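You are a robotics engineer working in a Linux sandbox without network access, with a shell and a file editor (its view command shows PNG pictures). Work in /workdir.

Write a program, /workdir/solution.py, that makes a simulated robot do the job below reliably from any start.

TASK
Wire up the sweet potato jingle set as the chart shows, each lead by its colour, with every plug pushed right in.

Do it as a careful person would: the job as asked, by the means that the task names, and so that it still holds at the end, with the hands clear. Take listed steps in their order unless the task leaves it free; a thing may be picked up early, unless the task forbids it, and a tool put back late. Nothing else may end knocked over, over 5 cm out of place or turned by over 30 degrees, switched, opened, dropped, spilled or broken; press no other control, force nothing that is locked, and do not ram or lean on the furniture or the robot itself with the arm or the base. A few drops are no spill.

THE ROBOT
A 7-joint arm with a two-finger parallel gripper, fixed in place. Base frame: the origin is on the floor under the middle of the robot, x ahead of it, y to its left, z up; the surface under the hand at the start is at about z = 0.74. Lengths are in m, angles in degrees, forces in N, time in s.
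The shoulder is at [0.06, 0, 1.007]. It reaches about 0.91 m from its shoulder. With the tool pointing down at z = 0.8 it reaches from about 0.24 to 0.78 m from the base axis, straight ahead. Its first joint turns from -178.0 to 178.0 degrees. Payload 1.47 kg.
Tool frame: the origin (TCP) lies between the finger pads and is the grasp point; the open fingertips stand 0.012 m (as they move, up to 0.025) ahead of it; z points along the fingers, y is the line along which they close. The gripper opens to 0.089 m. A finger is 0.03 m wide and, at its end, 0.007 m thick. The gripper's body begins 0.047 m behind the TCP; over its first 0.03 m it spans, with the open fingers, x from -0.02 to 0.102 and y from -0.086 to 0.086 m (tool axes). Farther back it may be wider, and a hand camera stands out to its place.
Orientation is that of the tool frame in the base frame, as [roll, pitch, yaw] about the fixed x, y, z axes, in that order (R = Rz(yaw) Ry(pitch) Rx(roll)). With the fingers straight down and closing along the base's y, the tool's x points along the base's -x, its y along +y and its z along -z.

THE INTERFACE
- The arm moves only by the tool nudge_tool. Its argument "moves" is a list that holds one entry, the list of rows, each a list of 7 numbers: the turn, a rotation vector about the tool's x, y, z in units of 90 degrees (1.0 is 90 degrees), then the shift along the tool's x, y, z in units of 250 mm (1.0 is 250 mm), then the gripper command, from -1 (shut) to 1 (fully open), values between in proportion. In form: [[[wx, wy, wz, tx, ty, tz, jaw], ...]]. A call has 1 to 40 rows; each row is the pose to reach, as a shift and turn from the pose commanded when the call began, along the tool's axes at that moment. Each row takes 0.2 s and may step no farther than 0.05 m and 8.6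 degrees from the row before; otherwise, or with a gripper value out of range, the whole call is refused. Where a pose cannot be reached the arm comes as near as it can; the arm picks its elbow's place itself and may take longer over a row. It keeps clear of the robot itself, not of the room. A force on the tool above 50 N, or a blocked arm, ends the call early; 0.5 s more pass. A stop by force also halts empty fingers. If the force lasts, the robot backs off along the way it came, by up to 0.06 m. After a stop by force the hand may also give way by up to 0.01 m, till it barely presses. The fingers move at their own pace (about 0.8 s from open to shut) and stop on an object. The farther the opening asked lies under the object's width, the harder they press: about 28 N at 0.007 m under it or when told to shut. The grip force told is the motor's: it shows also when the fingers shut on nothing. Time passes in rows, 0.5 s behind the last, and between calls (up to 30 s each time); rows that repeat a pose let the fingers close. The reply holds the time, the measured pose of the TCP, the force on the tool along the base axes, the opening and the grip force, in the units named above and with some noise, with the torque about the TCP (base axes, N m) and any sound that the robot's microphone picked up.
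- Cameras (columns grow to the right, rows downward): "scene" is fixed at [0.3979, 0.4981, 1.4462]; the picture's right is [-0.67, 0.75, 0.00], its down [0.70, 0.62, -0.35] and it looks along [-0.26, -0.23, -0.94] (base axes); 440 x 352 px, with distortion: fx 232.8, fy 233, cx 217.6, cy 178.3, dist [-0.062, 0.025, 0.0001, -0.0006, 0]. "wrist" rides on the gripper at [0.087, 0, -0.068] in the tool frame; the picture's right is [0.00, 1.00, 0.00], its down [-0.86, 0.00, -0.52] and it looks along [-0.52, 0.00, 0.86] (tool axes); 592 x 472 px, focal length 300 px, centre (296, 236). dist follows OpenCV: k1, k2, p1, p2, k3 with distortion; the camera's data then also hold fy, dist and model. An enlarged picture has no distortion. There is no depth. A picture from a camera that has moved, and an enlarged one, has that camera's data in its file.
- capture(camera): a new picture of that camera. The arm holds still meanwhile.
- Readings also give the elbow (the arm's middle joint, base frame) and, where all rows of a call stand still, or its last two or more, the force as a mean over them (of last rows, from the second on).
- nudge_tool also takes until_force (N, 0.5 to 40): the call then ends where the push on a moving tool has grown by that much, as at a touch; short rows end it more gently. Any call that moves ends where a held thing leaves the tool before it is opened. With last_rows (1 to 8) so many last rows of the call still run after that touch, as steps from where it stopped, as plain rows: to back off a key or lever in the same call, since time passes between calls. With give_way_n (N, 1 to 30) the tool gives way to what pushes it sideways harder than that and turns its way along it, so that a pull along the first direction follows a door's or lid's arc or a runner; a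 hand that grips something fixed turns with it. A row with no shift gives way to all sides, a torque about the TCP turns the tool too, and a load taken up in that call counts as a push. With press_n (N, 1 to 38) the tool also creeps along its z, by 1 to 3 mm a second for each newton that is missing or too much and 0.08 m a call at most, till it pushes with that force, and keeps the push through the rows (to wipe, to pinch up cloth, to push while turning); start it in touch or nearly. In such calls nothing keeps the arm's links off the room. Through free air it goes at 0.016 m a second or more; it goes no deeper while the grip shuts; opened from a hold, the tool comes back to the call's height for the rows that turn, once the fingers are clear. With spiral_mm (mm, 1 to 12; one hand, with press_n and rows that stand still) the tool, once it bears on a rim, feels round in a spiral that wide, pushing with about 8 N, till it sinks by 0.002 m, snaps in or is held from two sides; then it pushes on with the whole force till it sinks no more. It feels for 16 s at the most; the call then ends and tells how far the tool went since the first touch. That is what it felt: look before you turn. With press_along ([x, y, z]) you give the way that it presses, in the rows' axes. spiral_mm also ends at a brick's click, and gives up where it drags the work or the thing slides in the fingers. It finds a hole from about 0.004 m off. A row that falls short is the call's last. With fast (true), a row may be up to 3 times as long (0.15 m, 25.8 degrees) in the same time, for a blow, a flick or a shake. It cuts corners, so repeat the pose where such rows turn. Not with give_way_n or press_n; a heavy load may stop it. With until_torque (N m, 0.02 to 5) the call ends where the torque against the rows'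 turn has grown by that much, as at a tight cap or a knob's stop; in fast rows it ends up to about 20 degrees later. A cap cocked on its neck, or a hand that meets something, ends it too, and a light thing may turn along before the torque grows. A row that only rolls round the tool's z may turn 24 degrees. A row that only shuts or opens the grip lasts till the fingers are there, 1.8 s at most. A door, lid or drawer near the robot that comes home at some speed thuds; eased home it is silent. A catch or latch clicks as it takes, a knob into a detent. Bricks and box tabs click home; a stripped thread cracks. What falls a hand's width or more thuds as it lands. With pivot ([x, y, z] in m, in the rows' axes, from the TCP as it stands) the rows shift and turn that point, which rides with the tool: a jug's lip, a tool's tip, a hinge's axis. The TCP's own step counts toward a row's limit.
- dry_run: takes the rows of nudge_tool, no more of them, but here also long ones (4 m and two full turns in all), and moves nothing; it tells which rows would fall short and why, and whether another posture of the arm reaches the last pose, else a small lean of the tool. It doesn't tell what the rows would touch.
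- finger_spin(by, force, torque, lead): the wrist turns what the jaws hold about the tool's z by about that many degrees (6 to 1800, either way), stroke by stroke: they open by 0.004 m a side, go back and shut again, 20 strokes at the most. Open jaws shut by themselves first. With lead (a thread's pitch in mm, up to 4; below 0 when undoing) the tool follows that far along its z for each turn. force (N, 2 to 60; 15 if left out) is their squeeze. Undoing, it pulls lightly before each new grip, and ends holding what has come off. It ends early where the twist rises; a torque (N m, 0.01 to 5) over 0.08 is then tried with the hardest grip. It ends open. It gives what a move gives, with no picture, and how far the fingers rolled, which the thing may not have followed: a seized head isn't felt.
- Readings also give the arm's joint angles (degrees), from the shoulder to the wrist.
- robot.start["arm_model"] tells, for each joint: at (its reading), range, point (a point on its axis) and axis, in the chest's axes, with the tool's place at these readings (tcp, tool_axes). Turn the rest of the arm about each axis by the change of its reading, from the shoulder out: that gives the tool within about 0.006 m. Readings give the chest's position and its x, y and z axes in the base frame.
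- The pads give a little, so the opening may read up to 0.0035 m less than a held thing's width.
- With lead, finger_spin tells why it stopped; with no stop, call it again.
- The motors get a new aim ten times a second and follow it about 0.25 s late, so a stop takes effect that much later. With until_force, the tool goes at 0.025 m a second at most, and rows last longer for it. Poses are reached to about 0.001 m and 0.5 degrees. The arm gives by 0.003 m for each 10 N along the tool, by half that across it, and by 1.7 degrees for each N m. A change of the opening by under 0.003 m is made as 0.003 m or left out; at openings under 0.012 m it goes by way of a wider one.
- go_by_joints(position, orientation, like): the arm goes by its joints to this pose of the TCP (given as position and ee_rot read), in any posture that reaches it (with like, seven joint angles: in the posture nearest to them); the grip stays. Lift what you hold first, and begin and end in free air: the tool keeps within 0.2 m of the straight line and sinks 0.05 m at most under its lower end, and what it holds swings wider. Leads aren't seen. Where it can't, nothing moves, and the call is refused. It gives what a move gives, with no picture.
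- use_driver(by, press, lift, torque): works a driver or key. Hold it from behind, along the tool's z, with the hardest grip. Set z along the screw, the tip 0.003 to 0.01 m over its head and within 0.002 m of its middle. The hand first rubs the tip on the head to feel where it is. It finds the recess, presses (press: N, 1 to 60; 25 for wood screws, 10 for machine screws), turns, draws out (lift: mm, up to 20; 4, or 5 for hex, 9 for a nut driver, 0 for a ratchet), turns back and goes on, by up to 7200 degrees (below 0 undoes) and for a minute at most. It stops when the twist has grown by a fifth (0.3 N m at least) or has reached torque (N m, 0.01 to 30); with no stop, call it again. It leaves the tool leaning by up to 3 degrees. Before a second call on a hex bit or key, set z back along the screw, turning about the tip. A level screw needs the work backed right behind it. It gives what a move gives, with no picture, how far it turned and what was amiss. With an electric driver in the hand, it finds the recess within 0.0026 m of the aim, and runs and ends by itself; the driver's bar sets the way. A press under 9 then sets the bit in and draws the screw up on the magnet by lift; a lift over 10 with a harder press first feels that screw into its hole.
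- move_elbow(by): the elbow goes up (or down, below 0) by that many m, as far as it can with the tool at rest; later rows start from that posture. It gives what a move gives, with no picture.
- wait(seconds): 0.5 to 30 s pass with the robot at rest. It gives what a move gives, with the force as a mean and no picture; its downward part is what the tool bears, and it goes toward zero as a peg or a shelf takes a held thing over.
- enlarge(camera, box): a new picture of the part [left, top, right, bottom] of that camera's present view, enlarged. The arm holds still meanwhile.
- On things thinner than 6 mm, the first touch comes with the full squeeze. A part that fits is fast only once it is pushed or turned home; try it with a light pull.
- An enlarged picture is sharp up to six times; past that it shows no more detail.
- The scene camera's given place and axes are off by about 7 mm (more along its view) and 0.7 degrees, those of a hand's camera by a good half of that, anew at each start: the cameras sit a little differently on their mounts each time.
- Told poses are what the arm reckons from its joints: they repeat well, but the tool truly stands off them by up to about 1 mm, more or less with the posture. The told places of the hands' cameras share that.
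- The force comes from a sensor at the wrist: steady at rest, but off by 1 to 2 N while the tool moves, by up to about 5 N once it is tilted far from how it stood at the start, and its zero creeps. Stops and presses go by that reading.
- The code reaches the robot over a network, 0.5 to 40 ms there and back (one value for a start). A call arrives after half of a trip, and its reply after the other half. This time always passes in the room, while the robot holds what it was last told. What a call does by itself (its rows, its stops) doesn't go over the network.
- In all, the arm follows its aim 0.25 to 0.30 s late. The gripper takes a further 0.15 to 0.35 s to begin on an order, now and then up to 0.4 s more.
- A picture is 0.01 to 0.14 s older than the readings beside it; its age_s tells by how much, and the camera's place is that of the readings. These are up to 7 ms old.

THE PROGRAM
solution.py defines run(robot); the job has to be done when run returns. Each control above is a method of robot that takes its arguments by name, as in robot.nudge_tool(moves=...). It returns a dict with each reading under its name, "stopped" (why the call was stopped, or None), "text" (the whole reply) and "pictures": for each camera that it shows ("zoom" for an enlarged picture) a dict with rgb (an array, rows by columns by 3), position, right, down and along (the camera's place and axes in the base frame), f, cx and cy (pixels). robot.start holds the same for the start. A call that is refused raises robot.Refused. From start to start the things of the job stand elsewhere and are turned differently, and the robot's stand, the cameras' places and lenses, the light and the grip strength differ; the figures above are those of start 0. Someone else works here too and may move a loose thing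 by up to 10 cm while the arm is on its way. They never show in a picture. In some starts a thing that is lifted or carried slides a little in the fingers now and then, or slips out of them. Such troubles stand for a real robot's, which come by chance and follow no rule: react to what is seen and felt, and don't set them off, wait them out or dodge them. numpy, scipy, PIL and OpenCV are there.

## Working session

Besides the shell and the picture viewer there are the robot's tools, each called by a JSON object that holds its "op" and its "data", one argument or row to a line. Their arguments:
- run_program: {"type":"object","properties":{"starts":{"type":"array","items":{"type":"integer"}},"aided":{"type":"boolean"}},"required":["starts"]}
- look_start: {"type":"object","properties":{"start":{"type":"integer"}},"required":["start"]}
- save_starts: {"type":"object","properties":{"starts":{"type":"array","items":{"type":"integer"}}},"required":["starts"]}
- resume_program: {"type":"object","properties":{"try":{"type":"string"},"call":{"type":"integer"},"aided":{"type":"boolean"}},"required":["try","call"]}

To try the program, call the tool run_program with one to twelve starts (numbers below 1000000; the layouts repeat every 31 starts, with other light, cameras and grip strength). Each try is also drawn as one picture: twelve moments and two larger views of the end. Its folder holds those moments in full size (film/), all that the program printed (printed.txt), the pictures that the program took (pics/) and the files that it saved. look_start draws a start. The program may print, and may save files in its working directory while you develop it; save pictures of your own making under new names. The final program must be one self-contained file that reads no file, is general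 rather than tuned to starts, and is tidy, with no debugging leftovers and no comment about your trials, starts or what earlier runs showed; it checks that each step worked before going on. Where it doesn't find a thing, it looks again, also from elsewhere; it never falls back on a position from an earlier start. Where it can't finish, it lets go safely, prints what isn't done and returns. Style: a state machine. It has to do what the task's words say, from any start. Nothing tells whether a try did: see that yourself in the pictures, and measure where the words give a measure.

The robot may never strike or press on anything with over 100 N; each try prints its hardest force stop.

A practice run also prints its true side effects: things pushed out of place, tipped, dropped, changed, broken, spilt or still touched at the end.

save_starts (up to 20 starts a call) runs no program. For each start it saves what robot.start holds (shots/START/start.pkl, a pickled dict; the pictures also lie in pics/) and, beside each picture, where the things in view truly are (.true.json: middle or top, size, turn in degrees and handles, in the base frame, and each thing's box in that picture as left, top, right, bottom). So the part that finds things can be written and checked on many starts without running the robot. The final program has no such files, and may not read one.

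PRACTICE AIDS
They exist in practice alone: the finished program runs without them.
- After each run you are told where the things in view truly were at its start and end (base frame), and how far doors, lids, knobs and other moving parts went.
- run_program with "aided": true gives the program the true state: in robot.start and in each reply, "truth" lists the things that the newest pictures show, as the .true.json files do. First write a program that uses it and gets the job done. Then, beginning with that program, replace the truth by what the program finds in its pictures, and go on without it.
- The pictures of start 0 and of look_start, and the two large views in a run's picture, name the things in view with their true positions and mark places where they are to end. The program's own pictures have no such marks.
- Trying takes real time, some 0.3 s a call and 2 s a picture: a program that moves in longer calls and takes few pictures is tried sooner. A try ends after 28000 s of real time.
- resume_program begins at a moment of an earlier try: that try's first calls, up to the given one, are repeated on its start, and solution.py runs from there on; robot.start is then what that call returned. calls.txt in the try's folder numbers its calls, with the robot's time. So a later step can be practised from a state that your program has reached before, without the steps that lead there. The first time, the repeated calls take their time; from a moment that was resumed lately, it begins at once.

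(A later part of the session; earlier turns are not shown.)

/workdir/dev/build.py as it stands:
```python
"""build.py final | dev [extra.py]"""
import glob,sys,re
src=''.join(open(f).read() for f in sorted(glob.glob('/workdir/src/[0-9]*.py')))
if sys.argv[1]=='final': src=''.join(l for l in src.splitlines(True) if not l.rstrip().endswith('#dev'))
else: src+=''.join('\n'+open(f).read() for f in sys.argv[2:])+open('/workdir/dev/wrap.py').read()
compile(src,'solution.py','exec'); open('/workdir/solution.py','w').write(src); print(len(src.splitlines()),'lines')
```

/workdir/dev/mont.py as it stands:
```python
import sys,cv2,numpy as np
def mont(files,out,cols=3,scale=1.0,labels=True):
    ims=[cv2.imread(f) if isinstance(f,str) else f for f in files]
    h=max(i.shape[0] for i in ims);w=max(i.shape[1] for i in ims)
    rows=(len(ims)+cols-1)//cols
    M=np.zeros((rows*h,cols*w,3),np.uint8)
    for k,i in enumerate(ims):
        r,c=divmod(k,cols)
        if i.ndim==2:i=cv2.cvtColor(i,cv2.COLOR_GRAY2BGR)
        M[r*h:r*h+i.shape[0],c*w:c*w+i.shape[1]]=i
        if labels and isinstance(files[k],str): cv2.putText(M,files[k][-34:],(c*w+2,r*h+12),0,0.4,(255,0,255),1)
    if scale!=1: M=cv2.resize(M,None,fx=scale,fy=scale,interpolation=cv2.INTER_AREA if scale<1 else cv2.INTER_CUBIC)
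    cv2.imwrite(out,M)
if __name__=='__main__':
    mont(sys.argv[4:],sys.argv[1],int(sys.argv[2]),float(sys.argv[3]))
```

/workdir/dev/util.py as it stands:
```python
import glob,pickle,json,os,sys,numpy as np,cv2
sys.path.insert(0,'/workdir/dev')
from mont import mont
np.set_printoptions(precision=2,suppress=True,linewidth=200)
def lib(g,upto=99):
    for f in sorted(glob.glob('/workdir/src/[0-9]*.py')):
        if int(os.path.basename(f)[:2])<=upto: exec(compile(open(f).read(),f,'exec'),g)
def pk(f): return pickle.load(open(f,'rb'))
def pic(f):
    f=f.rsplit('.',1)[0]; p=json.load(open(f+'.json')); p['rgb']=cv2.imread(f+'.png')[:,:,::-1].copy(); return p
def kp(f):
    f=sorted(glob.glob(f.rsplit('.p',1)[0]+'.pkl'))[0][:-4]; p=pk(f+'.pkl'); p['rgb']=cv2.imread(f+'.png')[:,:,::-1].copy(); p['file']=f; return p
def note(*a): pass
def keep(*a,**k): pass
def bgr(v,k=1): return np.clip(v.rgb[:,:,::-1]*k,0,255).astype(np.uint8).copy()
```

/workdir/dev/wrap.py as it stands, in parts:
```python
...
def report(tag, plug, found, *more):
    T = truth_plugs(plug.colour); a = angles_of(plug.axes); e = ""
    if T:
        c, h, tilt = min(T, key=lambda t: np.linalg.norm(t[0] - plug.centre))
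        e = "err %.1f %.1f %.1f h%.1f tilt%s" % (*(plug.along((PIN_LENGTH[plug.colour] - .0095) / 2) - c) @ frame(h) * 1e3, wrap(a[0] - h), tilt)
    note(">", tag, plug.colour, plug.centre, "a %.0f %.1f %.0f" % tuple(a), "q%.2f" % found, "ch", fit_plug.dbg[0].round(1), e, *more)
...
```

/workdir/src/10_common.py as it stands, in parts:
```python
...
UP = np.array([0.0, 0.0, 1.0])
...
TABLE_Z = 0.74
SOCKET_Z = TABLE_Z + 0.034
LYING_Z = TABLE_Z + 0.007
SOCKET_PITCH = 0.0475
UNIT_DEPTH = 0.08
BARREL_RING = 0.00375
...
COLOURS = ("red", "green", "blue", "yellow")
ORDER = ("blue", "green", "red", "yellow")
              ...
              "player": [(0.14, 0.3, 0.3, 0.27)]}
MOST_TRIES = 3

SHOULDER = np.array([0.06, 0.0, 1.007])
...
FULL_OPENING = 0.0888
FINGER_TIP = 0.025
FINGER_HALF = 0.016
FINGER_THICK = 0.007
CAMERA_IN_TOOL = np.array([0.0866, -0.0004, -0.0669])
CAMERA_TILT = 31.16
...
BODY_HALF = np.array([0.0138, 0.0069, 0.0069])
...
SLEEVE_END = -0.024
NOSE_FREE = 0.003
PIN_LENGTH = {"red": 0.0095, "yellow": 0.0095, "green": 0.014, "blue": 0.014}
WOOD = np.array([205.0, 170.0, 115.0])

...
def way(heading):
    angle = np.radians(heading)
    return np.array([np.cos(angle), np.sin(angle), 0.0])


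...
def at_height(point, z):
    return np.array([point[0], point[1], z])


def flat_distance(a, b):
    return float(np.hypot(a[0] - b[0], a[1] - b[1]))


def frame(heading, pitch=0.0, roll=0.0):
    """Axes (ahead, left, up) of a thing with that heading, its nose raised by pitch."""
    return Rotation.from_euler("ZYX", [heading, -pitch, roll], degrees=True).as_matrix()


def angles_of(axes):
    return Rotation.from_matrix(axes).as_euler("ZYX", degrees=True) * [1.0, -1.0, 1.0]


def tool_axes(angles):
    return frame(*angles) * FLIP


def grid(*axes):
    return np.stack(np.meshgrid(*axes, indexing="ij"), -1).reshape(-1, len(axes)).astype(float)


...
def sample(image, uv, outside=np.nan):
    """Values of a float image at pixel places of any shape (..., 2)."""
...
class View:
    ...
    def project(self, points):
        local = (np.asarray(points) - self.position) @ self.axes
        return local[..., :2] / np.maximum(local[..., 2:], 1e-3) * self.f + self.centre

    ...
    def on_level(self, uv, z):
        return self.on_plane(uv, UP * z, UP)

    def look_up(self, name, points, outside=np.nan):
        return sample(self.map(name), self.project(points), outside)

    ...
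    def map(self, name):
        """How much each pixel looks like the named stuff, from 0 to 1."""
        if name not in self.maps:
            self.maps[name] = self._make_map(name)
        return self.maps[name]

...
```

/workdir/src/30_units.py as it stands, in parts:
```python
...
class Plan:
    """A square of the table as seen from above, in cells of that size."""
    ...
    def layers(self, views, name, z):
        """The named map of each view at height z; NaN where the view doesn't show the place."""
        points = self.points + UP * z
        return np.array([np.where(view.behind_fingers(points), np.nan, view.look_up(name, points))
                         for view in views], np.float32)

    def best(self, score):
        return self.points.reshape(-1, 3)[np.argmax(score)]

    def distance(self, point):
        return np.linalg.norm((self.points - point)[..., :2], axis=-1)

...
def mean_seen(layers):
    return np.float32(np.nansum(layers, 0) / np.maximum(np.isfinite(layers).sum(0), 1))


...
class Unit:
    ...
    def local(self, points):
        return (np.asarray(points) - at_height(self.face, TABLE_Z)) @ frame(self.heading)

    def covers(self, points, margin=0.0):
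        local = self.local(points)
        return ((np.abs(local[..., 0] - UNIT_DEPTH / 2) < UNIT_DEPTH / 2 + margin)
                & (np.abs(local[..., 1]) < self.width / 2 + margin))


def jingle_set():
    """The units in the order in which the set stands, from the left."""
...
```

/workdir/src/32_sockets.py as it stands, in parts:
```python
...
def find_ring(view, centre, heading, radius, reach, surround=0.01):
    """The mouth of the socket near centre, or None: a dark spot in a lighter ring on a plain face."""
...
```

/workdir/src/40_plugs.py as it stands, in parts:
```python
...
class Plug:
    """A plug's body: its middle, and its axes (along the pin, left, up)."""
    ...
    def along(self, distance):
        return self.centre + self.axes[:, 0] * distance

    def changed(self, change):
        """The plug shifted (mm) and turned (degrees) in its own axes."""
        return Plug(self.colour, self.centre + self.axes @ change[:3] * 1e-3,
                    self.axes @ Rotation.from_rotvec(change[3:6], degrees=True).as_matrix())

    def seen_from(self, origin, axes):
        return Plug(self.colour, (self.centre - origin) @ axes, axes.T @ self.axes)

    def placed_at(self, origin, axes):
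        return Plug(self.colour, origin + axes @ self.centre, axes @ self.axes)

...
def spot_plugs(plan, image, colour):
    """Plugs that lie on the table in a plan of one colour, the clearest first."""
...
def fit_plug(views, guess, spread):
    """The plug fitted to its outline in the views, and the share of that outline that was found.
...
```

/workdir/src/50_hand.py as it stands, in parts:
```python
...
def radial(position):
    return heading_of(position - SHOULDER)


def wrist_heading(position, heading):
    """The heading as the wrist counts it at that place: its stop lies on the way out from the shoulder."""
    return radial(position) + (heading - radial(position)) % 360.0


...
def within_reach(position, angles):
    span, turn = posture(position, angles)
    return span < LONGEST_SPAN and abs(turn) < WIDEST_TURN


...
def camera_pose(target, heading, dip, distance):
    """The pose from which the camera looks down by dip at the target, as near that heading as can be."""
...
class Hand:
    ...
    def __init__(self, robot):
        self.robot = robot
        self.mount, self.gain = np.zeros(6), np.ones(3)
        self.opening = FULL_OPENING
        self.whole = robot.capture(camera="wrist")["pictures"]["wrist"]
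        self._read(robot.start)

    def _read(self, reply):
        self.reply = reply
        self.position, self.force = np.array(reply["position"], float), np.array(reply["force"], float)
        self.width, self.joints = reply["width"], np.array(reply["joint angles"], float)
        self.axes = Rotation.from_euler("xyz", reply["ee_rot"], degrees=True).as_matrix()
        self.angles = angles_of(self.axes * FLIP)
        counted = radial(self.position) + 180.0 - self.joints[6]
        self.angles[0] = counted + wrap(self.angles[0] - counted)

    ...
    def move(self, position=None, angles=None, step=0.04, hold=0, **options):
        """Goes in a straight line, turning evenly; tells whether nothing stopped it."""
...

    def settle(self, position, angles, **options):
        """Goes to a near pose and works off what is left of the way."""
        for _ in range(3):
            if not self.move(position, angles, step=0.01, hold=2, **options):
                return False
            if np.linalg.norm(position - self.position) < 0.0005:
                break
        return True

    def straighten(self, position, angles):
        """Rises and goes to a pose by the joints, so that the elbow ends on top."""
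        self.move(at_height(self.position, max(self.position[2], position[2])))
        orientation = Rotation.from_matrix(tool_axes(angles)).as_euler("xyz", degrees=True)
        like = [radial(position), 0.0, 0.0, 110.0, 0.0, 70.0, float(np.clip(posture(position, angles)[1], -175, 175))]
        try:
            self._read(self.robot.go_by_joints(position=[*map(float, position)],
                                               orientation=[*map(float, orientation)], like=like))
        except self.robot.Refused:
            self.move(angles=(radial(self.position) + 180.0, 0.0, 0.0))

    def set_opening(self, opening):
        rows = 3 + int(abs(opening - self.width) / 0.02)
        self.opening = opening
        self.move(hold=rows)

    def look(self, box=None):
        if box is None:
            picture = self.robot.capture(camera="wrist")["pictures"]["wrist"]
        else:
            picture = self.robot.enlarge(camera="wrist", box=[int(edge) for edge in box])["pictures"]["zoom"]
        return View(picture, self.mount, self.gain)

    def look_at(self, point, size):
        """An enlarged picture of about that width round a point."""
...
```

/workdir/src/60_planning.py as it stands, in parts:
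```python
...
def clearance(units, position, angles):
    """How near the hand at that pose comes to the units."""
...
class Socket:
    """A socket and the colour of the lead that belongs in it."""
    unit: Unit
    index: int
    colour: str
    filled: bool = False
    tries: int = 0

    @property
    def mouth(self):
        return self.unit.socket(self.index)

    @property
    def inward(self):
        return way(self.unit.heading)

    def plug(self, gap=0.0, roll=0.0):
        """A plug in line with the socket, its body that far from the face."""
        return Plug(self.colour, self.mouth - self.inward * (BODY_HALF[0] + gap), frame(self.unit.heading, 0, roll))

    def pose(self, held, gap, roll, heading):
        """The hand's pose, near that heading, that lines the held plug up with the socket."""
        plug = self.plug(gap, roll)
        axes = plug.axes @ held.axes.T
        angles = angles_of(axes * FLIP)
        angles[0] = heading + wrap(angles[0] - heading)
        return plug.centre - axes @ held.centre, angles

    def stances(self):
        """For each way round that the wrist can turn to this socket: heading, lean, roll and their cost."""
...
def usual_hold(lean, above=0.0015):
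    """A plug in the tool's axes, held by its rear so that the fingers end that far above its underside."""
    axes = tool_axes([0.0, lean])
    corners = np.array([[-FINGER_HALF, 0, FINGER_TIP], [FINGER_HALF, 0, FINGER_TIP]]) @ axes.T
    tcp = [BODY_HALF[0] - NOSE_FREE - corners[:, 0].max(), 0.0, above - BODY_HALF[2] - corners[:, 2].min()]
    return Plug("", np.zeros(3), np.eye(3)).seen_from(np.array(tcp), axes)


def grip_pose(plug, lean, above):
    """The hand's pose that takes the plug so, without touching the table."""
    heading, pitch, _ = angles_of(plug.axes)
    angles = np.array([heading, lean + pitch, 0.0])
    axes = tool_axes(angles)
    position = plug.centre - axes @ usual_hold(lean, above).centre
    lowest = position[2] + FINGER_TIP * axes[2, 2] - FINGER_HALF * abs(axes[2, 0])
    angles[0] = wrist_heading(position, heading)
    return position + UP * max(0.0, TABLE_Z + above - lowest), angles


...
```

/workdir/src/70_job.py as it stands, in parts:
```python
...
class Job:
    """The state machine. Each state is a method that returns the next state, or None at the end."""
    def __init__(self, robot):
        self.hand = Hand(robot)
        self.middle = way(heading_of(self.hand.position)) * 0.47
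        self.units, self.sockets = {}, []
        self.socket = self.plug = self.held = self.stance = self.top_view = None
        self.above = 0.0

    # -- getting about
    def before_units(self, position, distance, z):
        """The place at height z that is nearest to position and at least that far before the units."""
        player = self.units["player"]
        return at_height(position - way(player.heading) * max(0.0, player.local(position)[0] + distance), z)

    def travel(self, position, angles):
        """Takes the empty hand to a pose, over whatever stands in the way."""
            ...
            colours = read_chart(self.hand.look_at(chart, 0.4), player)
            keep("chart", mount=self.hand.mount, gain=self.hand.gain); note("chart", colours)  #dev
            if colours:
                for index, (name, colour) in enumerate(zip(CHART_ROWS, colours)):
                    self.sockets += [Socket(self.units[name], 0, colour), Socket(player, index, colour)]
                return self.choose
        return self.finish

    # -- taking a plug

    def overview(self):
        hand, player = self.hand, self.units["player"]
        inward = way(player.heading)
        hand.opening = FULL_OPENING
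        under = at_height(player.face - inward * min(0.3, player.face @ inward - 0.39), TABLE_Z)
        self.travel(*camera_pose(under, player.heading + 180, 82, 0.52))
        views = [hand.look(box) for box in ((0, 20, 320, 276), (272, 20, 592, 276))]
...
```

View /tmp/m.png

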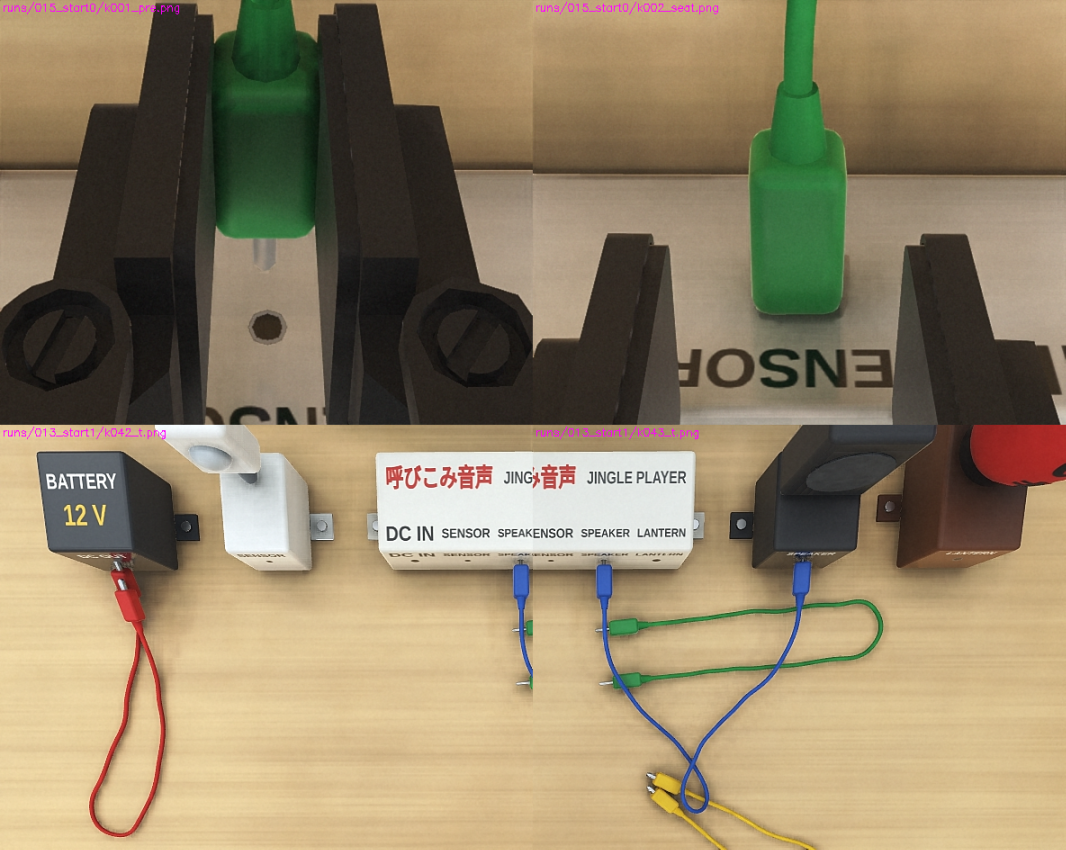

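```bash
cd /workdir && python3 - <<'E'
p='src/10_common.py'; s=open(p).read()
s=s.replace('MOST_TRIES = 3\n','MOST_TRIES = 9\n')
s=s.replace('LYING_Z = TABLE_Z + 0.007\n','LYING_Z = TABLE_Z + 0.007\nCARRY_Z = TABLE_Z + 0.105\n')
s=s.replace('NOSE_FREE = 0.003\n','CABLE_RADIUS = 0.002\nNOSE_FREE = 0.003\nHOME_GAP = 0.0012\nHARDEST_PUSH = 40.0\n')
s=s.replace('FINGER_THICK = 0.007\n','FINGER_ROOM = 0.007\n')
open(p,'w').write(s)

p='src/50_hand.py'; s=open(p).read()
s=s.replace('''        self.opening = FULL_OPENING
        self.whole =''','''        self.opening, self.heard_snap = FULL_OPENING, False
        self.whole =''')
s=s.replace('''        self.reply = reply
''','''        self.reply = reply
        self.heard_snap |= "heard: snap" in reply.get("text", "")
''')
a=s.index('    def settle('); b=s.index('    def straighten(')
s=s[:a]+'''    def settle(self, position, angles):
        """Comes down gently on a near pose; tells how far off it ends."""
        self.move(position + UP * 0.018, angles, step=0.015, hold=1)
        for _ in range(2):
            self.move(position, angles, step=0.003, hold=2, until_force=5)
            if np.linalg.norm(position - self.position) < 0.001:
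                break
        return np.linalg.norm(position - self.position)

'''+s[b:]
open(p,'w').write(s)

p='src/60_planning.py'; s=open(p).read()
s=s.replace('''    tries: int = 0
''','''    tries: int = 0
    roll: float = 0.0
''')
a=s.index('def grip_pose(')
s=s[:a]+'''def grip_pose(plug, lean, above=0.0015):
    """The hand's pose that takes a lying plug so; askew where the wrist's stop is in the way."""
    for askew in (0, -4, 4, -8, 8, -12, 12):
        angles = np.array([plug.heading + askew, lean, 0.0])
        position = at_height(plug.centre, LYING_Z) - tool_axes(angles) @ usual_hold(lean, above).centre
        angles[0] = wrist_heading(position, angles[0])
        if within_reach(position, angles):
            break
    return position, angles


class Table:
    """What lies on a part of the table, as some views from one place show it."""

    def __init__(self, views, plan, units):
        self.views, self.plan = views, plan
        self.depth = -units["player"].local(plan.points)[..., 0]
        open_ground = self.depth > -0.02
        for unit in units.values():
            open_ground &= ~unit.covers(plan.points)
        self.leads = {colour: mean_seen(plan.layers(views, colour, LYING_Z)) * open_ground for colour in COLOURS}

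    def shown_at(self, point):
        """Where a raised point shows in the plan."""
        return self.views[0].on_level(self.views[0].project(point), LYING_Z)

    def lead_at(self, colour, points):
        return sample(self.leads[colour], ((points - self.plan.corner) / self.plan.cell)[..., 1::-1], 0.0)

    def loose_plugs(self, colour, filled):
        """The plugs of that colour, but for those in the filled sockets."""
        seated = [self.shown_at(socket.plug().centre) for socket in filled]
        plugs = spot_plugs(self.plan, self.leads[colour], colour)
        return [plug for plug in plugs if all(flat_distance(plug.centre, s) > 0.015 for s in seated)][:2 - len(seated)]

    def cover(self, plug, ahead, left, colours=COLOURS):
        """The area in square mm that leads cover in a rectangle beside a plug."""
        points = grid(np.arange(*ahead, 0.001), np.arange(*sorted(left), 0.001), [0.0]) @ frame(plug.heading).T
        return float(np.max([self.lead_at(colour, plug.centre + points) > 0.3 for colour in colours], 0).sum())

    def crowding(self, plug, half=BODY_HALF[1]):
        """How much of other leads lies on a plug or a cable, and how much of any where the fingers go."""
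        others = [colour for colour in COLOURS if colour != plug.colour]
        finger = half + np.array([0.004, FINGER_ROOM + 0.01])
        return (self.cover(plug, (-0.022, 0.018), (-0.006, 0.006), others),
                sum(self.cover(plug, (-0.022, 0.014), side * finger) for side in (1, -1)))

    def cable(self, colour, place, heading):
        """Follows a cable from a place. Each piece is given as a plug that points back along it."""
        turns, lengths, pieces = np.arange(-40, 41, 5), np.arange(0.003, 0.02, 0.0015), []
        for _ in range(110):
            rays = place + np.array([way(heading + turn) for turn in turns])[:, None] * lengths[:, None]
            strength = self.lead_at(colour, rays).mean(1) * np.cos(np.radians(turns))
            if strength.max() < 0.1:
                break
            heading += turns[np.argmax(strength)]
            place = place + way(heading) * 0.005
            pieces.append(Plug(colour, at_height(place, LYING_Z), frame(heading + 180)))
        return pieces

    def whole_cable(self, colour):
        """The longest stretch of a lead that can be followed through its thickest place."""
        seed = self.plan.best(cv2.GaussianBlur(self.leads[colour], (0, 0), 0.003 / self.plan.cell))
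        pieces = max((self.cable(colour, seed, heading) for heading in range(0, 360, 60)), key=len)
        return pieces and self.cable(colour, pieces[-1].centre, pieces[-1].heading)

    def free_spot(self, near, anchor):
        """A bare place that is easy to reach, near one place and within a lead's reach of another."""
        plan = self.plan
        bare = (mean_seen(plan.layers(self.views, "table", TABLE_Z)) > 0.5) & (self.depth > 0.06)
        room = ndimage.distance_transform_edt(bare & (np.max(list(self.leads.values()), 0) < 0.3)) * plan.cell
        score = (np.minimum(room, 0.06) - 0.1 * plan.distance(near) - np.maximum(plan.distance(anchor) - 0.28, 0.0)
                 - np.maximum(np.abs(plan.distance(SHOULDER) - 0.47) - 0.14, 0.0))
        return plan.best(score) + UP * LYING_Z
'''
open(p,'w').write(s)

p='src/70_job.py'; s=open(p).read()
s=s.replace('''        self.socket = self.plug = self.held = self.stance = self.top_view = None
        self.above = 0.0
''','''        self.table = self.socket = self.plug = self.held = self.stance = None
        self.above, self.trailing = 0.0, np.zeros(3)
        self.awkward_places = []
''')
a=s.index('    # -- taking a plug')
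s=s[:a]+'''    # -- choosing and taking a plug

    def overlook(self):
        player = self.units["player"]
        inward = way(player.heading)
        self.hand.opening = FULL_OPENING
        under = at_height(player.face - inward * min(0.3, player.face @ inward - 0.39), TABLE_Z)
        self.travel(*camera_pose(under, player.heading + 180, 82, 0.52))

    def sockets_of(self, colour, filled):
        return [socket for socket in self.sockets if socket.colour == colour and socket.filled == filled]

    def is_awkward(self, place):
        """Whether taking hold has failed at that place."""
        return any(flat_distance(place, known) < 0.012 for known in self.awkward_places)

    def has_room(self, position, angles):
        return within_reach(position, angles) and clearance(self.units, position, angles) > 0.003

    def best_stance(self, socket, start):
        return min((cost + abs(heading - start) / 6, heading, lean, roll)
                   for heading, lean, roll, cost in socket.stances())[1:]

    def choose(self):
        if all(socket.filled or socket.tries >= MOST_TRIES for socket in self.sockets):
            return self.review
        self.overlook()
        player, options = self.units["player"], []
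        views = [self.hand.look(box) for box in ((0, 20, 320, 276), (272, 20, 592, 276))]
        for view in views: keep("t", view, units={k: (u.face, u.heading) for k, u in self.units.items()})  #dev
        self.table = Table(views, Plan(player.face - way(player.heading) * 0.17, 0.48, 0.0015), self.units)
        for rank, colour in enumerate(ORDER):
            empty = [socket for socket in self.sockets_of(colour, False) if socket.tries < MOST_TRIES]
            if not empty:
                continue
            socket, cost = empty[0], rank + 5 * len(empty) + 2 * empty[0].tries
            options.append((cost + 50, socket, None, self.tug))
            for plug in self.table.loose_plugs(colour, self.sockets_of(colour, True)):
                _, lean, _ = self.best_stance(socket, wrist_heading(plug.centre, plug.heading))
                on_top, beside = self.table.crowding(plug)
                free = on_top < 60 and not self.is_awkward(plug.centre) and self.has_room(*grip_pose(plug, lean))
                effort = min(on_top / 2, 10) + min(beside / 15, 8) + 5 * flat_distance(plug.centre, socket.mouth)
                note("option", colour, socket.unit.name, plug.centre, round(plug.heading), "s%.2f" % plug.score, on_top, beside, free, "cost %.1f" % (cost + effort))  #dev
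                options.append((cost + effort + 25 * (not free), socket, plug, self.inspect if free else self.tug))
        _, self.socket, self.plug, state = min(options, key=lambda option: option[0])
        self.socket.tries += 1
        return state

    def inspect(self):
        hand, guess = self.hand, self.plug
        self.travel(*camera_pose(guess.centre, radial(guess.centre) + 180, 88, 0.3))
        view = hand.look_at(guess.centre, 0.16)
        keep("top_" + guess.colour, view)  #dev
        near = Table([view], Plan(guess.centre, 0.08, 0.001), self.units)
        plugs = near.loose_plugs(guess.colour, self.sockets_of(guess.colour, True))
        if not plugs:
            return self.leave
        nearest = min(plugs, key=lambda plug: flat_distance(plug.centre, guess.centre))
        plug, found = fit_plug([view], nearest, LYING_SPREAD)
        on_top, beside = near.crowding(plug)
        report("top", plug, found, on_top, beside)  #dev
        if found < 0.5 or on_top > 20 or flat_distance(plug.centre, guess.centre) > 0.012:
            return self.leave
        self.plug, self.above = plug, 0.005 if beside > 5 else 0.0015
        self.stance = self.best_stance(self.socket, wrist_heading(plug.centre, plug.heading))
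        note("stance", self.socket.unit.name, np.round(self.stance))  #dev
        return self.grasp

    def grasp(self):
        hand, lean = self.hand, self.stance[1]
        position, angles = grip_pose(self.plug, lean, self.above)
        hand.opening = 2 * (BODY_HALF[1] + FINGER_ROOM)
        if not self.travel(position + UP * 0.045, angles):
            return self.leave
        view = hand.look_at(self.plug.centre, 0.09)
        keep("hov_" + self.plug.colour, view)  #dev
        plug, found = fit_plug([view], self.plug, LYING_SPREAD)
        report("hover", plug, found)  #dev
        position = position + at_height(plug.centre - self.plug.centre, 0.0)
        if found < 0.5 or flat_distance(plug.centre, self.plug.centre) > 0.004 or not self.has_room(position, angles):
            return self.leave
        if hand.settle(position, angles) + self.above > 0.008:
            return self.leave
        hand.set_opening(0.0)
        if abs(hand.width - 2 * BODY_HALF[1]) > 0.0015:
            return self.leave
        centre = plug.seen_from(hand.position, hand.axes).centre * [1, 0, 1]
        self.held, self.trailing = Plug(plug.colour, centre, usual_hold(lean).axes), np.zeros(3)
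        self.check_hold()  #dev
        return self.carry

    def leave(self):
        """Leaves a plug that can't be taken as it lies."""
        self.awkward_places.append(self.plug.centre)
        return self.let_go

    # -- freeing a plug

    def tug(self):
        """Takes a lead wherever there is room near its loose end, to lay that end in the open."""
        hand, table, colour, plug = self.hand, self.table, self.socket.colour, self.plug
        if plug is not None:
            pieces = [plug] + table.cable(colour, plug.along(-0.03), plug.heading + 180)[2:]
        else:
            pieces, seated = table.whole_cable(colour), self.sockets_of(colour, True)
            ends = [flat_distance(piece.centre, socket.mouth) for socket in seated for piece in pieces[:1] + pieces[-1:]]
            if ends[0] < ends[1] if ends else self.socket.tries % 2:
                pieces.reverse()
        options = []
        for count, piece in enumerate(pieces[:50]):
            half = BODY_HALF[1] if piece is plug else CABLE_RADIUS
            for turn, lean in grid((0, 180), (0, 15, -15)):
                spot = piece.changed(np.r_[np.zeros(5), turn])
                pose = grip_pose(spot, lean, 0.0005)
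                if self.has_room(*pose) and not self.is_awkward(spot.centre):
                    on_top, beside = table.crowding(spot, half)
                    cramped = max(0.0, 0.3 - flat_distance(spot.centre, SHOULDER))
                    options.append((count + on_top + beside / 2 + abs(lean) / 2 + turn / 60 + 500 * cramped, spot, half, pose))
        if not options:
            return self.choose
        cost, self.plug, half, (position, angles) = min(options, key=lambda option: option[0])
        note("! tug", colour, plug is not None, len(pieces), pieces[0].centre, self.plug.centre, "cost %.0f" % cost, half, angles)  #dev
        self.awkward_places.append(self.plug.centre)
        hand.opening = 2 * (half + FINGER_ROOM)
        if not self.travel(position + UP * 0.06, angles):
            return self.let_go
        view, aside = hand.look_at(self.plug.centre, 0.09), np.arange(-0.012, 0.0121, 0.0005)
        keep("tug_" + colour, view)  #dev
        points = grid(np.arange(-0.012, 0.004, 0.001), aside, [half - 0.007]) @ self.plug.axes.T + self.plug.centre
        profile = view.look_up(colour, points, 0.0).reshape(-1, len(aside)).mean(0)
        profile = ndimage.gaussian_filter1d(profile, half / 0.0007, mode="constant") * (1 - 20 * np.abs(aside))
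        position = position + self.plug.axes[:, 1] * aside[np.argmax(profile)]
        note("! aside %.1f %.2f" % (aside[np.argmax(profile)] * 1e3, profile.max()))  #dev
        if profile.max() < 0.2 or not self.has_room(position, angles) or hand.settle(position, angles) > 0.012:
            return self.let_go
        hand.set_opening(0.0)
        self.trailing = at_height(pieces[0].centre - hand.position, 0.0)
        self.trailing *= min(1.0, 0.07 / np.linalg.norm(self.trailing))
        return self.put_down

    def put_down(self):
        """Lays what the hand holds on a bare part of the table."""
        hand = self.hand
        if hand.width < 0.0015:
            return self.let_go
        anchor = (self.sockets_of(self.socket.colour, True) or [self.socket])[0].mouth
        spot = self.table.free_spot(hand.position + self.trailing, anchor)
        over = self.before_units(spot - self.trailing, 0.1, CARRY_Z)
        over += way(radial(over)) * max(0.0, 0.3 - flat_distance(over, SHOULDER))
        angles = (np.clip(hand.angles[0], radial(over) + 20, radial(over) + 340), hand.angles[1], 0.0)
        note("! put", spot, over, angles)  #dev
        self.carry_along([(over, angles)])
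        low = TABLE_Z + 0.004 - FINGER_TIP * hand.axes[2, 2] + FINGER_HALF * np.abs(hand.axes[2, :2]).sum()
        hand.move(at_height(hand.position, low), step=0.004, until_force=5)
        return self.let_go

    def let_go(self):
        hand = self.hand
        if hand.opening == 0.0:
            hand.set_opening(hand.width + 2 * FINGER_ROOM)
        if hand.position[2] < CARRY_Z:
            hand.move(at_height(hand.position, CARRY_Z), step=0.02)
        return self.choose

    # -- plugging in

    def carry_along(self, poses):
        """Lifts what is held clear of the units and takes it through the poses, unless its cable drags."""
        hand = self.hand
        lift = [(place, hand.angles) for place in (hand.position + UP * 0.02, self.before_units(hand.position, 0.1, CARRY_Z))]
        return all(hand.move(*pose, step=0.02, until_force=7) for pose in lift + poses)

    def lined_up(self, gap):
        heading, _, roll = self.stance
        return self.socket.pose(self.held, gap, roll, heading)

    def held_gap(self):
        return self.socket.gap(self.held.placed_at(self.hand.position, self.hand.axes))

    def check_hold(self):
        """Looks how the plug sits in the fingers; gives the view, or None where the plug sits badly."""
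        hand = self.hand
        view = hand.look_at(self.held.placed_at(hand.position, hand.axes).along(0.012), 0.075)
        keep("held_" + self.held.colour, view, held=(self.held.centre, self.held.axes), mouth=self.socket.mouth)  #dev
        plug, found = fit_plug([view], self.held.placed_at(view.tcp, view.tool_axes), HELD_SPREAD)
        report("held", plug, found)  #dev
        if found < 0.35:
            return None
        self.held = plug.seen_from(view.tcp, view.tool_axes)
        return view

    def carry(self):
        position, angles = self.lined_up(PIN_LENGTH[self.held.colour] + 0.014)
        over = position - self.socket.inward * 0.005 + UP * 0.025
        if self.carry_along([(place, angles) for place in (self.before_units(position, 0.1, CARRY_Z), over, position)]):
            return self.aim
        return self.put_down

    def aim(self):
        hand, socket = self.hand, self.socket
        hand.move(hold=1)
        view = self.check_hold()
        if view is None:
            return self.put_down
        mouth = find_ring(view, socket.mouth, socket.unit.heading, socket.unit.rings[socket.index], 0.004, 0.0064)
        note("! ring", np.round(find_ring.dbg, 1), None if mouth is None else ((mouth - socket.mouth) @ frame(socket.unit.heading) * 1e3).round(1))  #dev
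        if mouth is not None:
            socket.mouth = mouth
        return self.enter

    def enter(self):
        """Brings the pin into the socket, feeling for it where the pin meets the face."""
        hand, socket, pin = self.hand, self.socket, PIN_LENGTH[self.socket.colour]
        hand.heard_snap, self.idle_force = False, hand.force
        if hand.move(*self.lined_up(pin + 0.003), step=0.004, hold=2, until_force=5):
            hand.move(*self.lined_up(0.0), step=0.002, until_force=5)
        self.trace("touch")  #dev
        if self.held_gap() > pin - 0.0025:
            hand.move(hold=3, press_n=10, press_along=[*map(float, socket.inward @ hand.axes)], spiral_mm=5)
            self.trace("spiral")  #dev
            if self.held_gap() > pin - 0.0025:
                return self.withdraw
            tip = self.held.placed_at(hand.position, hand.axes).along(BODY_HALF[0] + pin) - socket.mouth
            self.held.centre -= (tip - socket.inward * (tip @ socket.inward)) @ hand.axes
        return self.push

    def trace(self, tag):  #dev
        plug = self.held.placed_at(self.hand.position, self.hand.axes); axes = frame(self.socket.unit.heading)  #dev
        note("!", tag, ((plug.along(BODY_HALF[0]) - self.socket.mouth) @ axes * 1e3).round(1), angles_of(axes.T @ plug.axes).round(0), ((self.hand.force - self.idle_force) @ axes).round(0), self.hand.heard_snap)  #dev
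  #dev
    def pushing_force(self):
        return (self.idle_force - self.hand.force) @ self.socket.inward

    def push(self):
        """Pushes in short steps, each set straight anew, till the plug snaps home."""
        hand = self.hand
        for _ in range(20):
            if hand.heard_snap or self.pushing_force() > HARDEST_PUSH or self.held_gap() < -0.005:
                break
            hand.move(*self.lined_up(self.held_gap() - 0.0025), hold=1)
        self.trace("pushed")  #dev
        for _ in range(6):
            if abs(self.pushing_force()) < 3.0:
                break
            hand.move(*self.lined_up(self.held_gap() + self.pushing_force() * 0.0003), hold=1)
        if hand.heard_snap or (self.check_hold() is not None and self.held_gap() < 0.005):
            return self.release
        return self.withdraw

    def withdraw(self):
        self.hand.move(*self.lined_up(PIN_LENGTH[self.socket.colour] + 0.014), step=0.005)
        return self.put_down

    def release(self):
        hand, socket = self.hand, self.socket
        socket.roll = self.stance[2]
        hand.set_opening(2 * (BODY_HALF[1] + FINGER_ROOM))
        hand.move(hand.position + UP * 0.04 - socket.inward * 0.01, step=0.015)
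        return self.check_seat() or self.retire

    def check_seat(self):
        """Looks whether the plug is home; gives the state that mends it where it is part way in."""
        socket = self.socket
        view = self.hand.look_at(socket.plug().centre, 0.08)
        keep("seat_" + socket.colour, view, mouth=socket.mouth, heading=socket.unit.heading, roll=socket.roll)  #dev
        self.plug, found = fit_plug([view], socket.plug(0.001, socket.roll), SEATED_SPREAD)
        report("seat", self.plug, found, "gap %.1f" % (socket.gap(self.plug) * 1e3))  #dev
        socket.filled = found > 0.4 and socket.gap(self.plug) < HOME_GAP
        if found > 0.4 and not socket.filled and socket.tries < MOST_TRIES:
            return self.reseat
        return None

    def reseat(self):
        """Takes a plug that is part way in anew, a little farther back."""
        hand, socket = self.hand, self.socket
        socket.tries += 1
        self.stance = self.best_stance(socket, hand.angles[0])
        self.held = usual_hold(self.stance[1]).changed(np.r_[3.0, np.zeros(5)])
        self.held.colour, self.trailing = socket.colour, np.zeros(3)
        position, angles = self.lined_up(socket.gap(self.plug))
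        hand.opening = 2 * (BODY_HALF[1] + FINGER_ROOM)
        if not self.travel(position + UP * 0.04 - socket.inward * 0.01, angles) or hand.settle(position, angles) > 0.004:
            return self.retire
        hand.heard_snap, self.idle_force = False, hand.force
        hand.set_opening(0.0)
        return self.push

    def retire(self):
        self.hand.move(self.hand.position + UP * 0.02, step=0.015)
        self.hand.move(self.before_units(self.hand.position, 0.1, TABLE_Z + 0.17))
        return self.choose

    # -- ending

    def review(self):
        """Looks at every plug again, as a later lead may have pulled at an earlier one."""
        row = self.units["player"]
        for socket in sorted(self.sockets, key=lambda socket: row.local(socket.mouth)[1]):
            self.socket = socket
            self.travel(*camera_pose(socket.plug().centre, socket.unit.heading, 48, 0.21))
            mend = self.check_seat()
            if not socket.filled and socket.tries < MOST_TRIES:
                return mend or self.retire
        return self.finish

    def finish(self):
        if self.units:
            self.overlook()
        if not self.sockets:
            print("Not done: the set and its chart were not found, so no lead is plugged in.")
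        for socket in self.sockets:
            if not socket.filled:
                print(f"Not done: the {socket.colour} lead is not pushed home in the {socket.unit.name}.")


def run(robot):
    state = Job(robot).find_leads
    while state is not None:
        note("==", state.__name__)  #dev
        state = state()
'''
s=s.replace("self.above, self.trailing = 0.0, np.zeros(3)","self.above, self.trailing, self.idle_force = 0.0, np.zeros(3), np.zeros(3)")
open(p,'w').write(s)

p='src/60_planning.py'; s=open(p).read()
s=s.replace('''    @property
    def mouth(self):
        return self.unit.socket(self.index)
''','''    def __post_init__(self):
        self.mouth = self.unit.socket(self.index)
''')
s=s.replace('''    def pose(self, held, gap''','''    def gap(self, plug):
        return (self.mouth - plug.along(BODY_HALF[0])) @ self.inward

    def pose(self, held, gap''')
open(p,'w').write(s)
p='src/10_common.py'; s=open(p).read()
s=s.replace('WOOD = np.array','''LYING_SPREAD = (5, 5, 0.01, 0.01, 0.01, 10)
HELD_SPREAD = (3, 0.3, 0.01, 0.01, 0.01, 0.01)
SEATED_SPREAD = (5, 1, 0.05, 10, 0.3, 1)
WOOD = np.array''')
open(p,'w').write(s)
E
grep -h -o 'heard: [a-z, ]*' runs/013_*/log.txt | sort | uniq -c
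cat > /tmp/t.py <<'E'
exec(open('/workdir/dev/util.py').read()); lib(globals())
units={u.name:u for u in jingle_set()}
for D,lat in ((.6,-.05),(.7,.15),(.65,0.05),(.7,-.05)):
  for u,o in zip(units.values(),(.34,.205,0,-.205,-.34)): u.heading=45.; u.face=way(45)*D+way(135)*(o+lat)+UP*SOCKET_Z
  for u in units.values():
    s=Socket(u,0,'red'); p,a=camera_pose(s.plug().centre,45,48,.21); st=list(s.stances()); h,l,r,_=min(st,key=lambda t:t[3])
    g,ga=s.pose(usual_hold(l),0,r,h)
    print(D,lat,u.name,u.local(p),a,within_reach(p,a),'%.3f'%clearance(units,p,a),(h,l,r),['%.3f'%clearance(units,g+d,ga) for d in (0,UP*.04-s.inward*.01,UP*.06-s.inward*.01,UP*.1-s.inward*.01)])
E
python3 /tmp/t.py | sed 's/np.float64//g'
```

```text
      8 heard: snap
0.6 -0.05 battery [-0.06  0.    0.14] [405.    10.84   0.  ] True 0.066 (405.0, (0.0), (0.0)) ['0.003', '0.014', '0.028', '0.066']
0.6 -0.05 sensor [-0.06  0.    0.14] [405.    10.84   0.  ] True 0.066 (405.0, (9.0), (0.0)) ['0.003', '0.016', '0.032', '0.051']
0.6 -0.05 player [-0.06  0.07  0.14] [405.    10.84   0.  ] True 0.066 (405.0, (3.0), (0.0)) ['0.003', '0.014', '0.029', '0.068']
0.6 -0.05 speaker [-0.06  0.    0.14] [45.   10.84  0.  ] True 0.066 (45.000000000000014, (10.0), (0.0)) ['0.003', '0.017', '0.033', '0.049']
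0.6 -0.05 lantern [-0.06  0.    0.14] [45.   10.84  0.  ] True 0.055 (45.000000000000014, (14.0), (0.0)) ['0.003', '0.018', '0.035', '0.041']
0.7 0.15 battery [-0.05 -0.01  0.14] [425.    10.84   0.  ] False 0.061 (405.0, (24.0), (20.0)) ['0.003', '0.016', '0.032', '0.070']
0.7 0.15 sensor [-0.06  0.    0.14] [405.    10.84   0.  ] True 0.066 (405.0, (13.0), (0.0)) ['0.003', '0.018', '0.034', '0.051']
0.7 0.15 player [-0.06  0.07  0.14] [405.    10.84   0.  ] True 0.066 (405.0, (3.0), (0.0)) ['0.003', '0.014', '0.029', '0.068']
0.7 0.15 speaker [-0.06 -0.    0.14] [51.   10.84  0.  ] True 0.065 (44.99999999999999, (10.0), (4.0)) ['0.003', '0.016', '0.031', '0.049']
0.7 0.15 lantern [-0.06  0.    0.14] [45.   10.84  0.  ] True 0.055 (45.00000000000001, (14.0), (0.0)) ['0.003', '0.018', '0.035', '0.041']
0.65 0.05 battery [-0.06  0.    0.14] [405.    10.84   0.  ] True 0.066 (405.0, (4.0), (4.0)) ['0.003', '0.014', '0.028', '0.066']
0.65 0.05 sensor [-0.06  0.    0.14] [405.    10.84   0.  ] True 0.066 (405.0, (9.0), (0.0)) ['0.003', '0.016', '0.032', '0.051']
0.65 0.05 player [-0.06  0.07  0.14] [405.    10.84   0.  ] True 0.066 (405.0, (3.0), (0.0)) ['0.003', '0.014', '0.029', '0.068']
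0.65 0.05 speaker [-0.06  0.    0.14] [45.   10.84  0.  ] True 0.066 (45.0, (10.0), (0.0)) ['0.003', '0.017', '0.033', '0.049']
0.65 0.05 lantern [-0.06  0.    0.14] [45.   10.84  0.  ] True 0.055 (45.0, (14.0), (0.0)) ['0.003', '0.018', '0.035', '0.041']
0.7 -0.05 battery [-0.06  0.    0.14] [405.    10.84   0.  ] True 0.066 (405.0, (4.0), (0.0)) ['0.003', '0.015', '0.030', '0.068']
0.7 -0.05 sensor [-0.06  0.    0.14] [405.    10.84   0.  ] True 0.066 (405.0, (9.0), (0.0)) ['0.003', '0.016', '0.032', '0.051']
0.7 -0.05 player [-0.06  0.07  0.14] [405.    10.84   0.  ] True 0.066 (405.0, (3.0), (-4.0)) ['0.003', '0.014', '0.028', '0.066']
0.7 -0.05 speaker [-0.06  0.    0.14] [45.   10.84  0.  ] True 0.066 (45.0, (10.0), (0.0)) ['0.003', '0.017', '0.033', '0.049']
0.7 -0.05 lantern [-0.06  0.    0.14] [45.   10.84  0.  ] True 0.055 (45.0, (14.0), (0.0)) ['0.003', '0.018', '0.035', '0.041']
```

```bash
cd /workdir && sed -i 's/socket.unit.heading, 48, 0.21/socket.unit.heading, 40, 0.2/' src/70_job.py && sed -i 's/45,48,.21/45,40,.2/' /tmp/t.py && python3 /tmp/t.py | cut -c1-80 | grep -E 'battery|lantern' && python3 dev/build.py dev
```

```text
0.6 -0.05 battery [-0.06  0.    0.13] [405.    18.84   0.  ] True 0.060 (405.0, 
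0.6 -0.05 lantern [-0.06  0.    0.13] [45.   18.84  0.  ] True 0.060 (45.0000000
0.7 0.15 battery [-0.06 -0.02  0.13] [425.    18.84   0.  ] False 0.054 (405.0, 
0.7 0.15 lantern [-0.06  0.    0.13] [45.   18.84  0.  ] True 0.060 (45.00000000
0.65 0.05 battery [-0.06  0.    0.13] [405.    18.84   0.  ] True 0.060 (405.0, 
0.65 0.05 lantern [-0.06  0.    0.13] [45.   18.84  0.  ] True 0.060 (45.0, np.f
0.7 -0.05 battery [-0.06  0.    0.13] [405.    18.84   0.  ] True 0.060 (405.0, 
0.7 -0.05 lantern [-0.06  0.    0.13] [45.   18.84  0.  ] True 0.060 (45.0, np.f
1372 lines
```

{"op": "run_program", "data": {
  "starts": [0,1,2,3,7,29],
  "aided": true
}}

```text
start 0: the program ran to its end; ended at 690 s after 390 calls; force stops 0; side effects: none; picture: runs/016_start0/film.png
truly, at the start (base frame, m): red lead middle [0.062, 0.629, 0.743]; red plug middle [0.109, 0.493, 0.747], turned -151.0 degrees; red plug middle [0.155, 0.518, 0.747], turned -151.0 degrees; green lead middle [0.548, 0.313, 0.743]; green plug middle [0.419, 0.359, 0.747], turned 75.0 degrees; green plug middle [0.433, 0.41, 0.747], turned 75.0 degrees; blue lead middle [0.16, 0.653, 0.743]; blue plug middle [0.253, 0.539, 0.747], turned -131.0 degrees; blue plug middle [0.287, 0.578, 0.747], turned -131.0 degrees; yellow lead middle [0.462, 0.134, 0.743]; yellow plug middle [0.365, 0.241, 0.747], turned 32.0 degrees; yellow plug middle [0.41, 0.269, 0.747], turned 32.0 degrees
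truly, at the end (base frame, m): red lead middle [0.159, 0.595, 0.754]; red plug middle [0.135, 0.764, 0.774], turned -44.0 degrees; red plug middle [0.327, 0.571, 0.774], turned -45.0 degrees; green lead middle [0.211, 0.529, 0.754]; green plug middle [0.235, 0.666, 0.774], turned -45.0 degrees; green plug middle [0.363, 0.539, 0.774], turned -45.0 degrees; blue lead middle [0.374, 0.352, 0.753]; blue plug middle [0.397, 0.504, 0.774], turned -45.0 degrees; blue plug middle [0.525, 0.377, 0.774], turned -45.0 degrees; yellow lead middle [0.439, 0.284, 0.755]; yellow plug middle [0.43, 0.469, 0.773], turned -45.0 degrees; yellow plug middle [0.623, 0.276, 0.774], turned -45.0 degrees

start 1: the program ran to its end; ended at 841 s after 485 calls; force stops 0; side effects: none; picture: runs/016_start1/film.png
truly, at the start (base frame, m): red lead middle [0.076, 0.408, 0.743]; red plug middle [0.203, 0.339, 0.747], turned -108.0 degrees; red plug middle [0.219, 0.388, 0.747], turned -108.0 degrees; green lead middle [0.547, 0.208, 0.743]; green plug middle [0.418, 0.279, 0.747], turned 51.0 degrees; green plug middle [0.451, 0.319, 0.747], turned 51.0 degrees; blue lead middle [0.263, 0.453, 0.743]; blue plug middle [0.354, 0.337, 0.747], turned -132.0 degrees; blue plug middle [0.388, 0.375, 0.747], turned -132.0 degrees; yellow lead middle [0.398, 0.033, 0.74]; yellow plug middle [0.327, 0.159, 0.747], turned 19.0 degrees; yellow plug middle [0.376, 0.175, 0.747], turned 19.0 degrees
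truly, at the end (base frame, m): red lead middle [0.214, 0.439, 0.752]; red plug middle [0.398, 0.429, 0.773], turned -45.0 degrees; red plug middle [0.205, 0.622, 0.773], turned -45.0 degrees; green lead middle [0.38, 0.419, 0.755]; green plug middle [0.434, 0.397, 0.774], turned -45.0 degrees; green plug middle [0.306, 0.525, 0.774], turned -45.0 degrees; blue lead middle [0.443, 0.227, 0.753]; blue plug middle [0.468, 0.363, 0.774], turned -45.0 degrees; blue plug middle [0.596, 0.236, 0.774], turned -45.0 degrees; yellow lead middle [0.525, 0.158, 0.757]; yellow plug middle [0.693, 0.135, 0.774], turned -46.0 degrees; yellow plug middle [0.5, 0.327, 0.774], turned -45.0 degrees

start 2: the program ran to its end; ended at 1170 s after 744 calls; force stops 0; side effects: none; picture: runs/016_start2/film.png
truly, at the start (base frame, m): red lead middle [0.007, 0.515, 0.743]; green lead middle [0.445, 0.229, 0.743]; green plug middle [0.322, 0.309, 0.747], turned 47.0 degrees; green plug middle [0.357, 0.347, 0.747], turned 47.0 degrees; blue lead middle [0.111, 0.616, 0.743]; yellow lead middle [0.285, 0.22, 0.743]; wiring chart middle [0.54, 0.615, 0.873], turned -40.0 degrees
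truly, at the end (base frame, m): red lead middle [0.108, 0.545, 0.754]; red plug middle [0.292, 0.536, 0.775], turned -45.0 degrees; red plug middle [0.099, 0.728, 0.774], turned -44.0 degrees; green lead middle [0.292, 0.519, 0.756]; green plug middle [0.328, 0.503, 0.774], turned -45.0 degrees; green plug middle [0.2, 0.631, 0.774], turned -45.0 degrees; blue lead middle [0.391, 0.417, 0.76]; blue plug middle [0.49, 0.342, 0.774], turned -45.0 degrees; blue plug middle [0.36, 0.468, 0.774], turned -45.0 degrees; yellow lead middle [0.42, 0.265, 0.756]; yellow plug middle [0.587, 0.241, 0.774], turned -45.0 degrees; yellow plug middle [0.393, 0.432, 0.775], turned -44.0 degrees
Not done: the blue lead is not pushed home in the player.

start 3: the program ran to its end; ended at 678 s after 375 calls; force stops 0; side effects: none; picture: runs/016_start3/film.png
truly, at the start (base frame, m): red lead middle [-0.003, 0.479, 0.742]; red plug middle [0.135, 0.433, 0.747], turned -98.0 degrees; red plug middle [0.142, 0.485, 0.747], turned -98.0 degrees; green lead middle [0.517, 0.224, 0.743]; green plug middle [0.388, 0.284, 0.747], turned 64.0 degrees; green plug middle [0.411, 0.33, 0.747], turned 64.0 degrees; blue lead middle [0.16, 0.559, 0.743]; blue plug middle [0.216, 0.423, 0.747], turned -148.0 degrees; blue plug middle [0.26, 0.451, 0.747], turned -148.0 degrees; yellow lead middle [0.397, 0.203, 0.743]; yellow plug middle [0.298, 0.291, 0.747], turned 57.0 degrees; yellow plug middle [0.326, 0.335, 0.747], turned 57.0 degrees
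truly, at the end (base frame, m): red lead middle [0.143, 0.51, 0.754]; red plug middle [0.328, 0.5, 0.774], turned -45.0 degrees; red plug middle [0.135, 0.693, 0.774], turned -45.0 degrees; green lead middle [0.212, 0.479, 0.759]; green plug middle [0.235, 0.596, 0.774], turned -45.0 degrees; green plug middle [0.363, 0.468, 0.774], turned -44.0 degrees; blue lead middle [0.378, 0.379, 0.773]; blue plug middle [0.397, 0.433, 0.774], turned -45.0 degrees; blue plug middle [0.525, 0.306, 0.774], turned -46.0 degrees; yellow lead middle [0.425, 0.276, 0.754]; yellow plug middle [0.429, 0.399, 0.774], turned -46.0 degrees; yellow plug middle [0.623, 0.206, 0.774], turned -46.0 degrees

start 7: the program ran to its end; ended at 1408 s after 985 calls; force stops 0; side effects: none; picture: runs/016_start7/film.png
truly, at the start (base frame, m): red lead middle [0.147, 0.447, 0.743]; red plug middle [0.175, 0.305, 0.747], turned -159.0 degrees; red plug middle [0.223, 0.324, 0.747], turned -159.0 degrees; green lead middle [0.462, 0.172, 0.743]; green plug middle [0.371, 0.287, 0.747], turned 28.0 degrees; green plug middle [0.417, 0.312, 0.747], turned 28.0 degrees; blue lead middle [0.257, 0.598, 0.764]; blue plug middle [0.255, 0.459, 0.747], turned -172.0 degrees; blue plug middle [0.307, 0.466, 0.747], turned -172.0 degrees; yellow lead middle [0.389, 0.218, 0.744]; yellow plug middle [0.29, 0.285, 0.747], turned 78.0 degrees; yellow plug middle [0.301, 0.336, 0.747], turned 78.0 degrees; wiring chart middle [0.59, 0.635, 0.873], turned -44.0 degrees
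truly, at the end (base frame, m): red lead middle [0.143, 0.51, 0.754]; red plug middle [0.328, 0.5, 0.774], turned -45.0 degrees; red plug middle [0.135, 0.693, 0.774], turned -45.0 degrees; green lead middle [0.325, 0.473, 0.785]; green plug middle [0.345, 0.403, 0.753], turned -43.0 degrees; green plug middle [0.234, 0.595, 0.774], turned -45.0 degrees; blue lead middle [0.411, 0.37, 0.773]; blue plug middle [0.395, 0.432, 0.774], turned -45.0 degrees; blue plug middle [0.525, 0.306, 0.774], turned -45.0 degrees; yellow lead middle [0.467, 0.215, 0.749]; yellow plug middle [0.623, 0.205, 0.774], turned -45.0 degrees; yellow plug middle [0.378, 0.385, 0.749], turned 18.0 degrees
Not done: the green lead is not pushed home in the player.
Not done: the blue lead is not pushed home in the player.
Not done: the yellow lead is not pushed home in the player.

start 29: the program ran to its end; ended at 869 s after 477 calls; force stops 0; side effects: none; picture: runs/016_start29/film.png
truly, at the start (base frame, m): red lead middle [0.053, 0.567, 0.745]; red plug middle [0.166, 0.384, 0.747], turned -150.0 degrees; red plug middle [0.147, 0.683, 0.747], turned -102.0 degrees; green lead middle [0.494, 0.223, 0.744]; green plug middle [0.377, 0.323, 0.747], turned 40.0 degrees; green plug middle [0.434, 0.351, 0.747], turned 42.0 degrees; blue lead middle [0.123, 0.523, 0.743]; blue plug middle [0.264, 0.495, 0.747], turned -104.0 degrees; blue plug middle [0.266, 0.51, 0.747], turned -105.0 degrees; yellow lead middle [0.396, 0.264, 0.743]; yellow plug middle [0.255, 0.29, 0.747], turned 70.0 degrees; yellow plug middle [0.271, 0.34, 0.747], turned 71.0 degrees
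truly, at the end (base frame, m): red lead middle [0.247, 0.465, 0.76]; red plug middle [0.17, 0.658, 0.774], turned -44.0 degrees; red plug middle [0.363, 0.465, 0.775], turned -45.0 degrees; green lead middle [0.334, 0.469, 0.751]; green plug middle [0.398, 0.432, 0.774], turned -45.0 degrees; green plug middle [0.27, 0.56, 0.774], turned -46.0 degrees; blue lead middle [0.386, 0.27, 0.752]; blue plug middle [0.561, 0.271, 0.774], turned -45.0 degrees; blue plug middle [0.433, 0.399, 0.774], turned -45.0 degrees; yellow lead middle [0.531, 0.227, 0.76]; yellow plug middle [0.657, 0.17, 0.774], turned -45.0 degrees; yellow plug middle [0.465, 0.363, 0.774], turned -45.0 degrees
```

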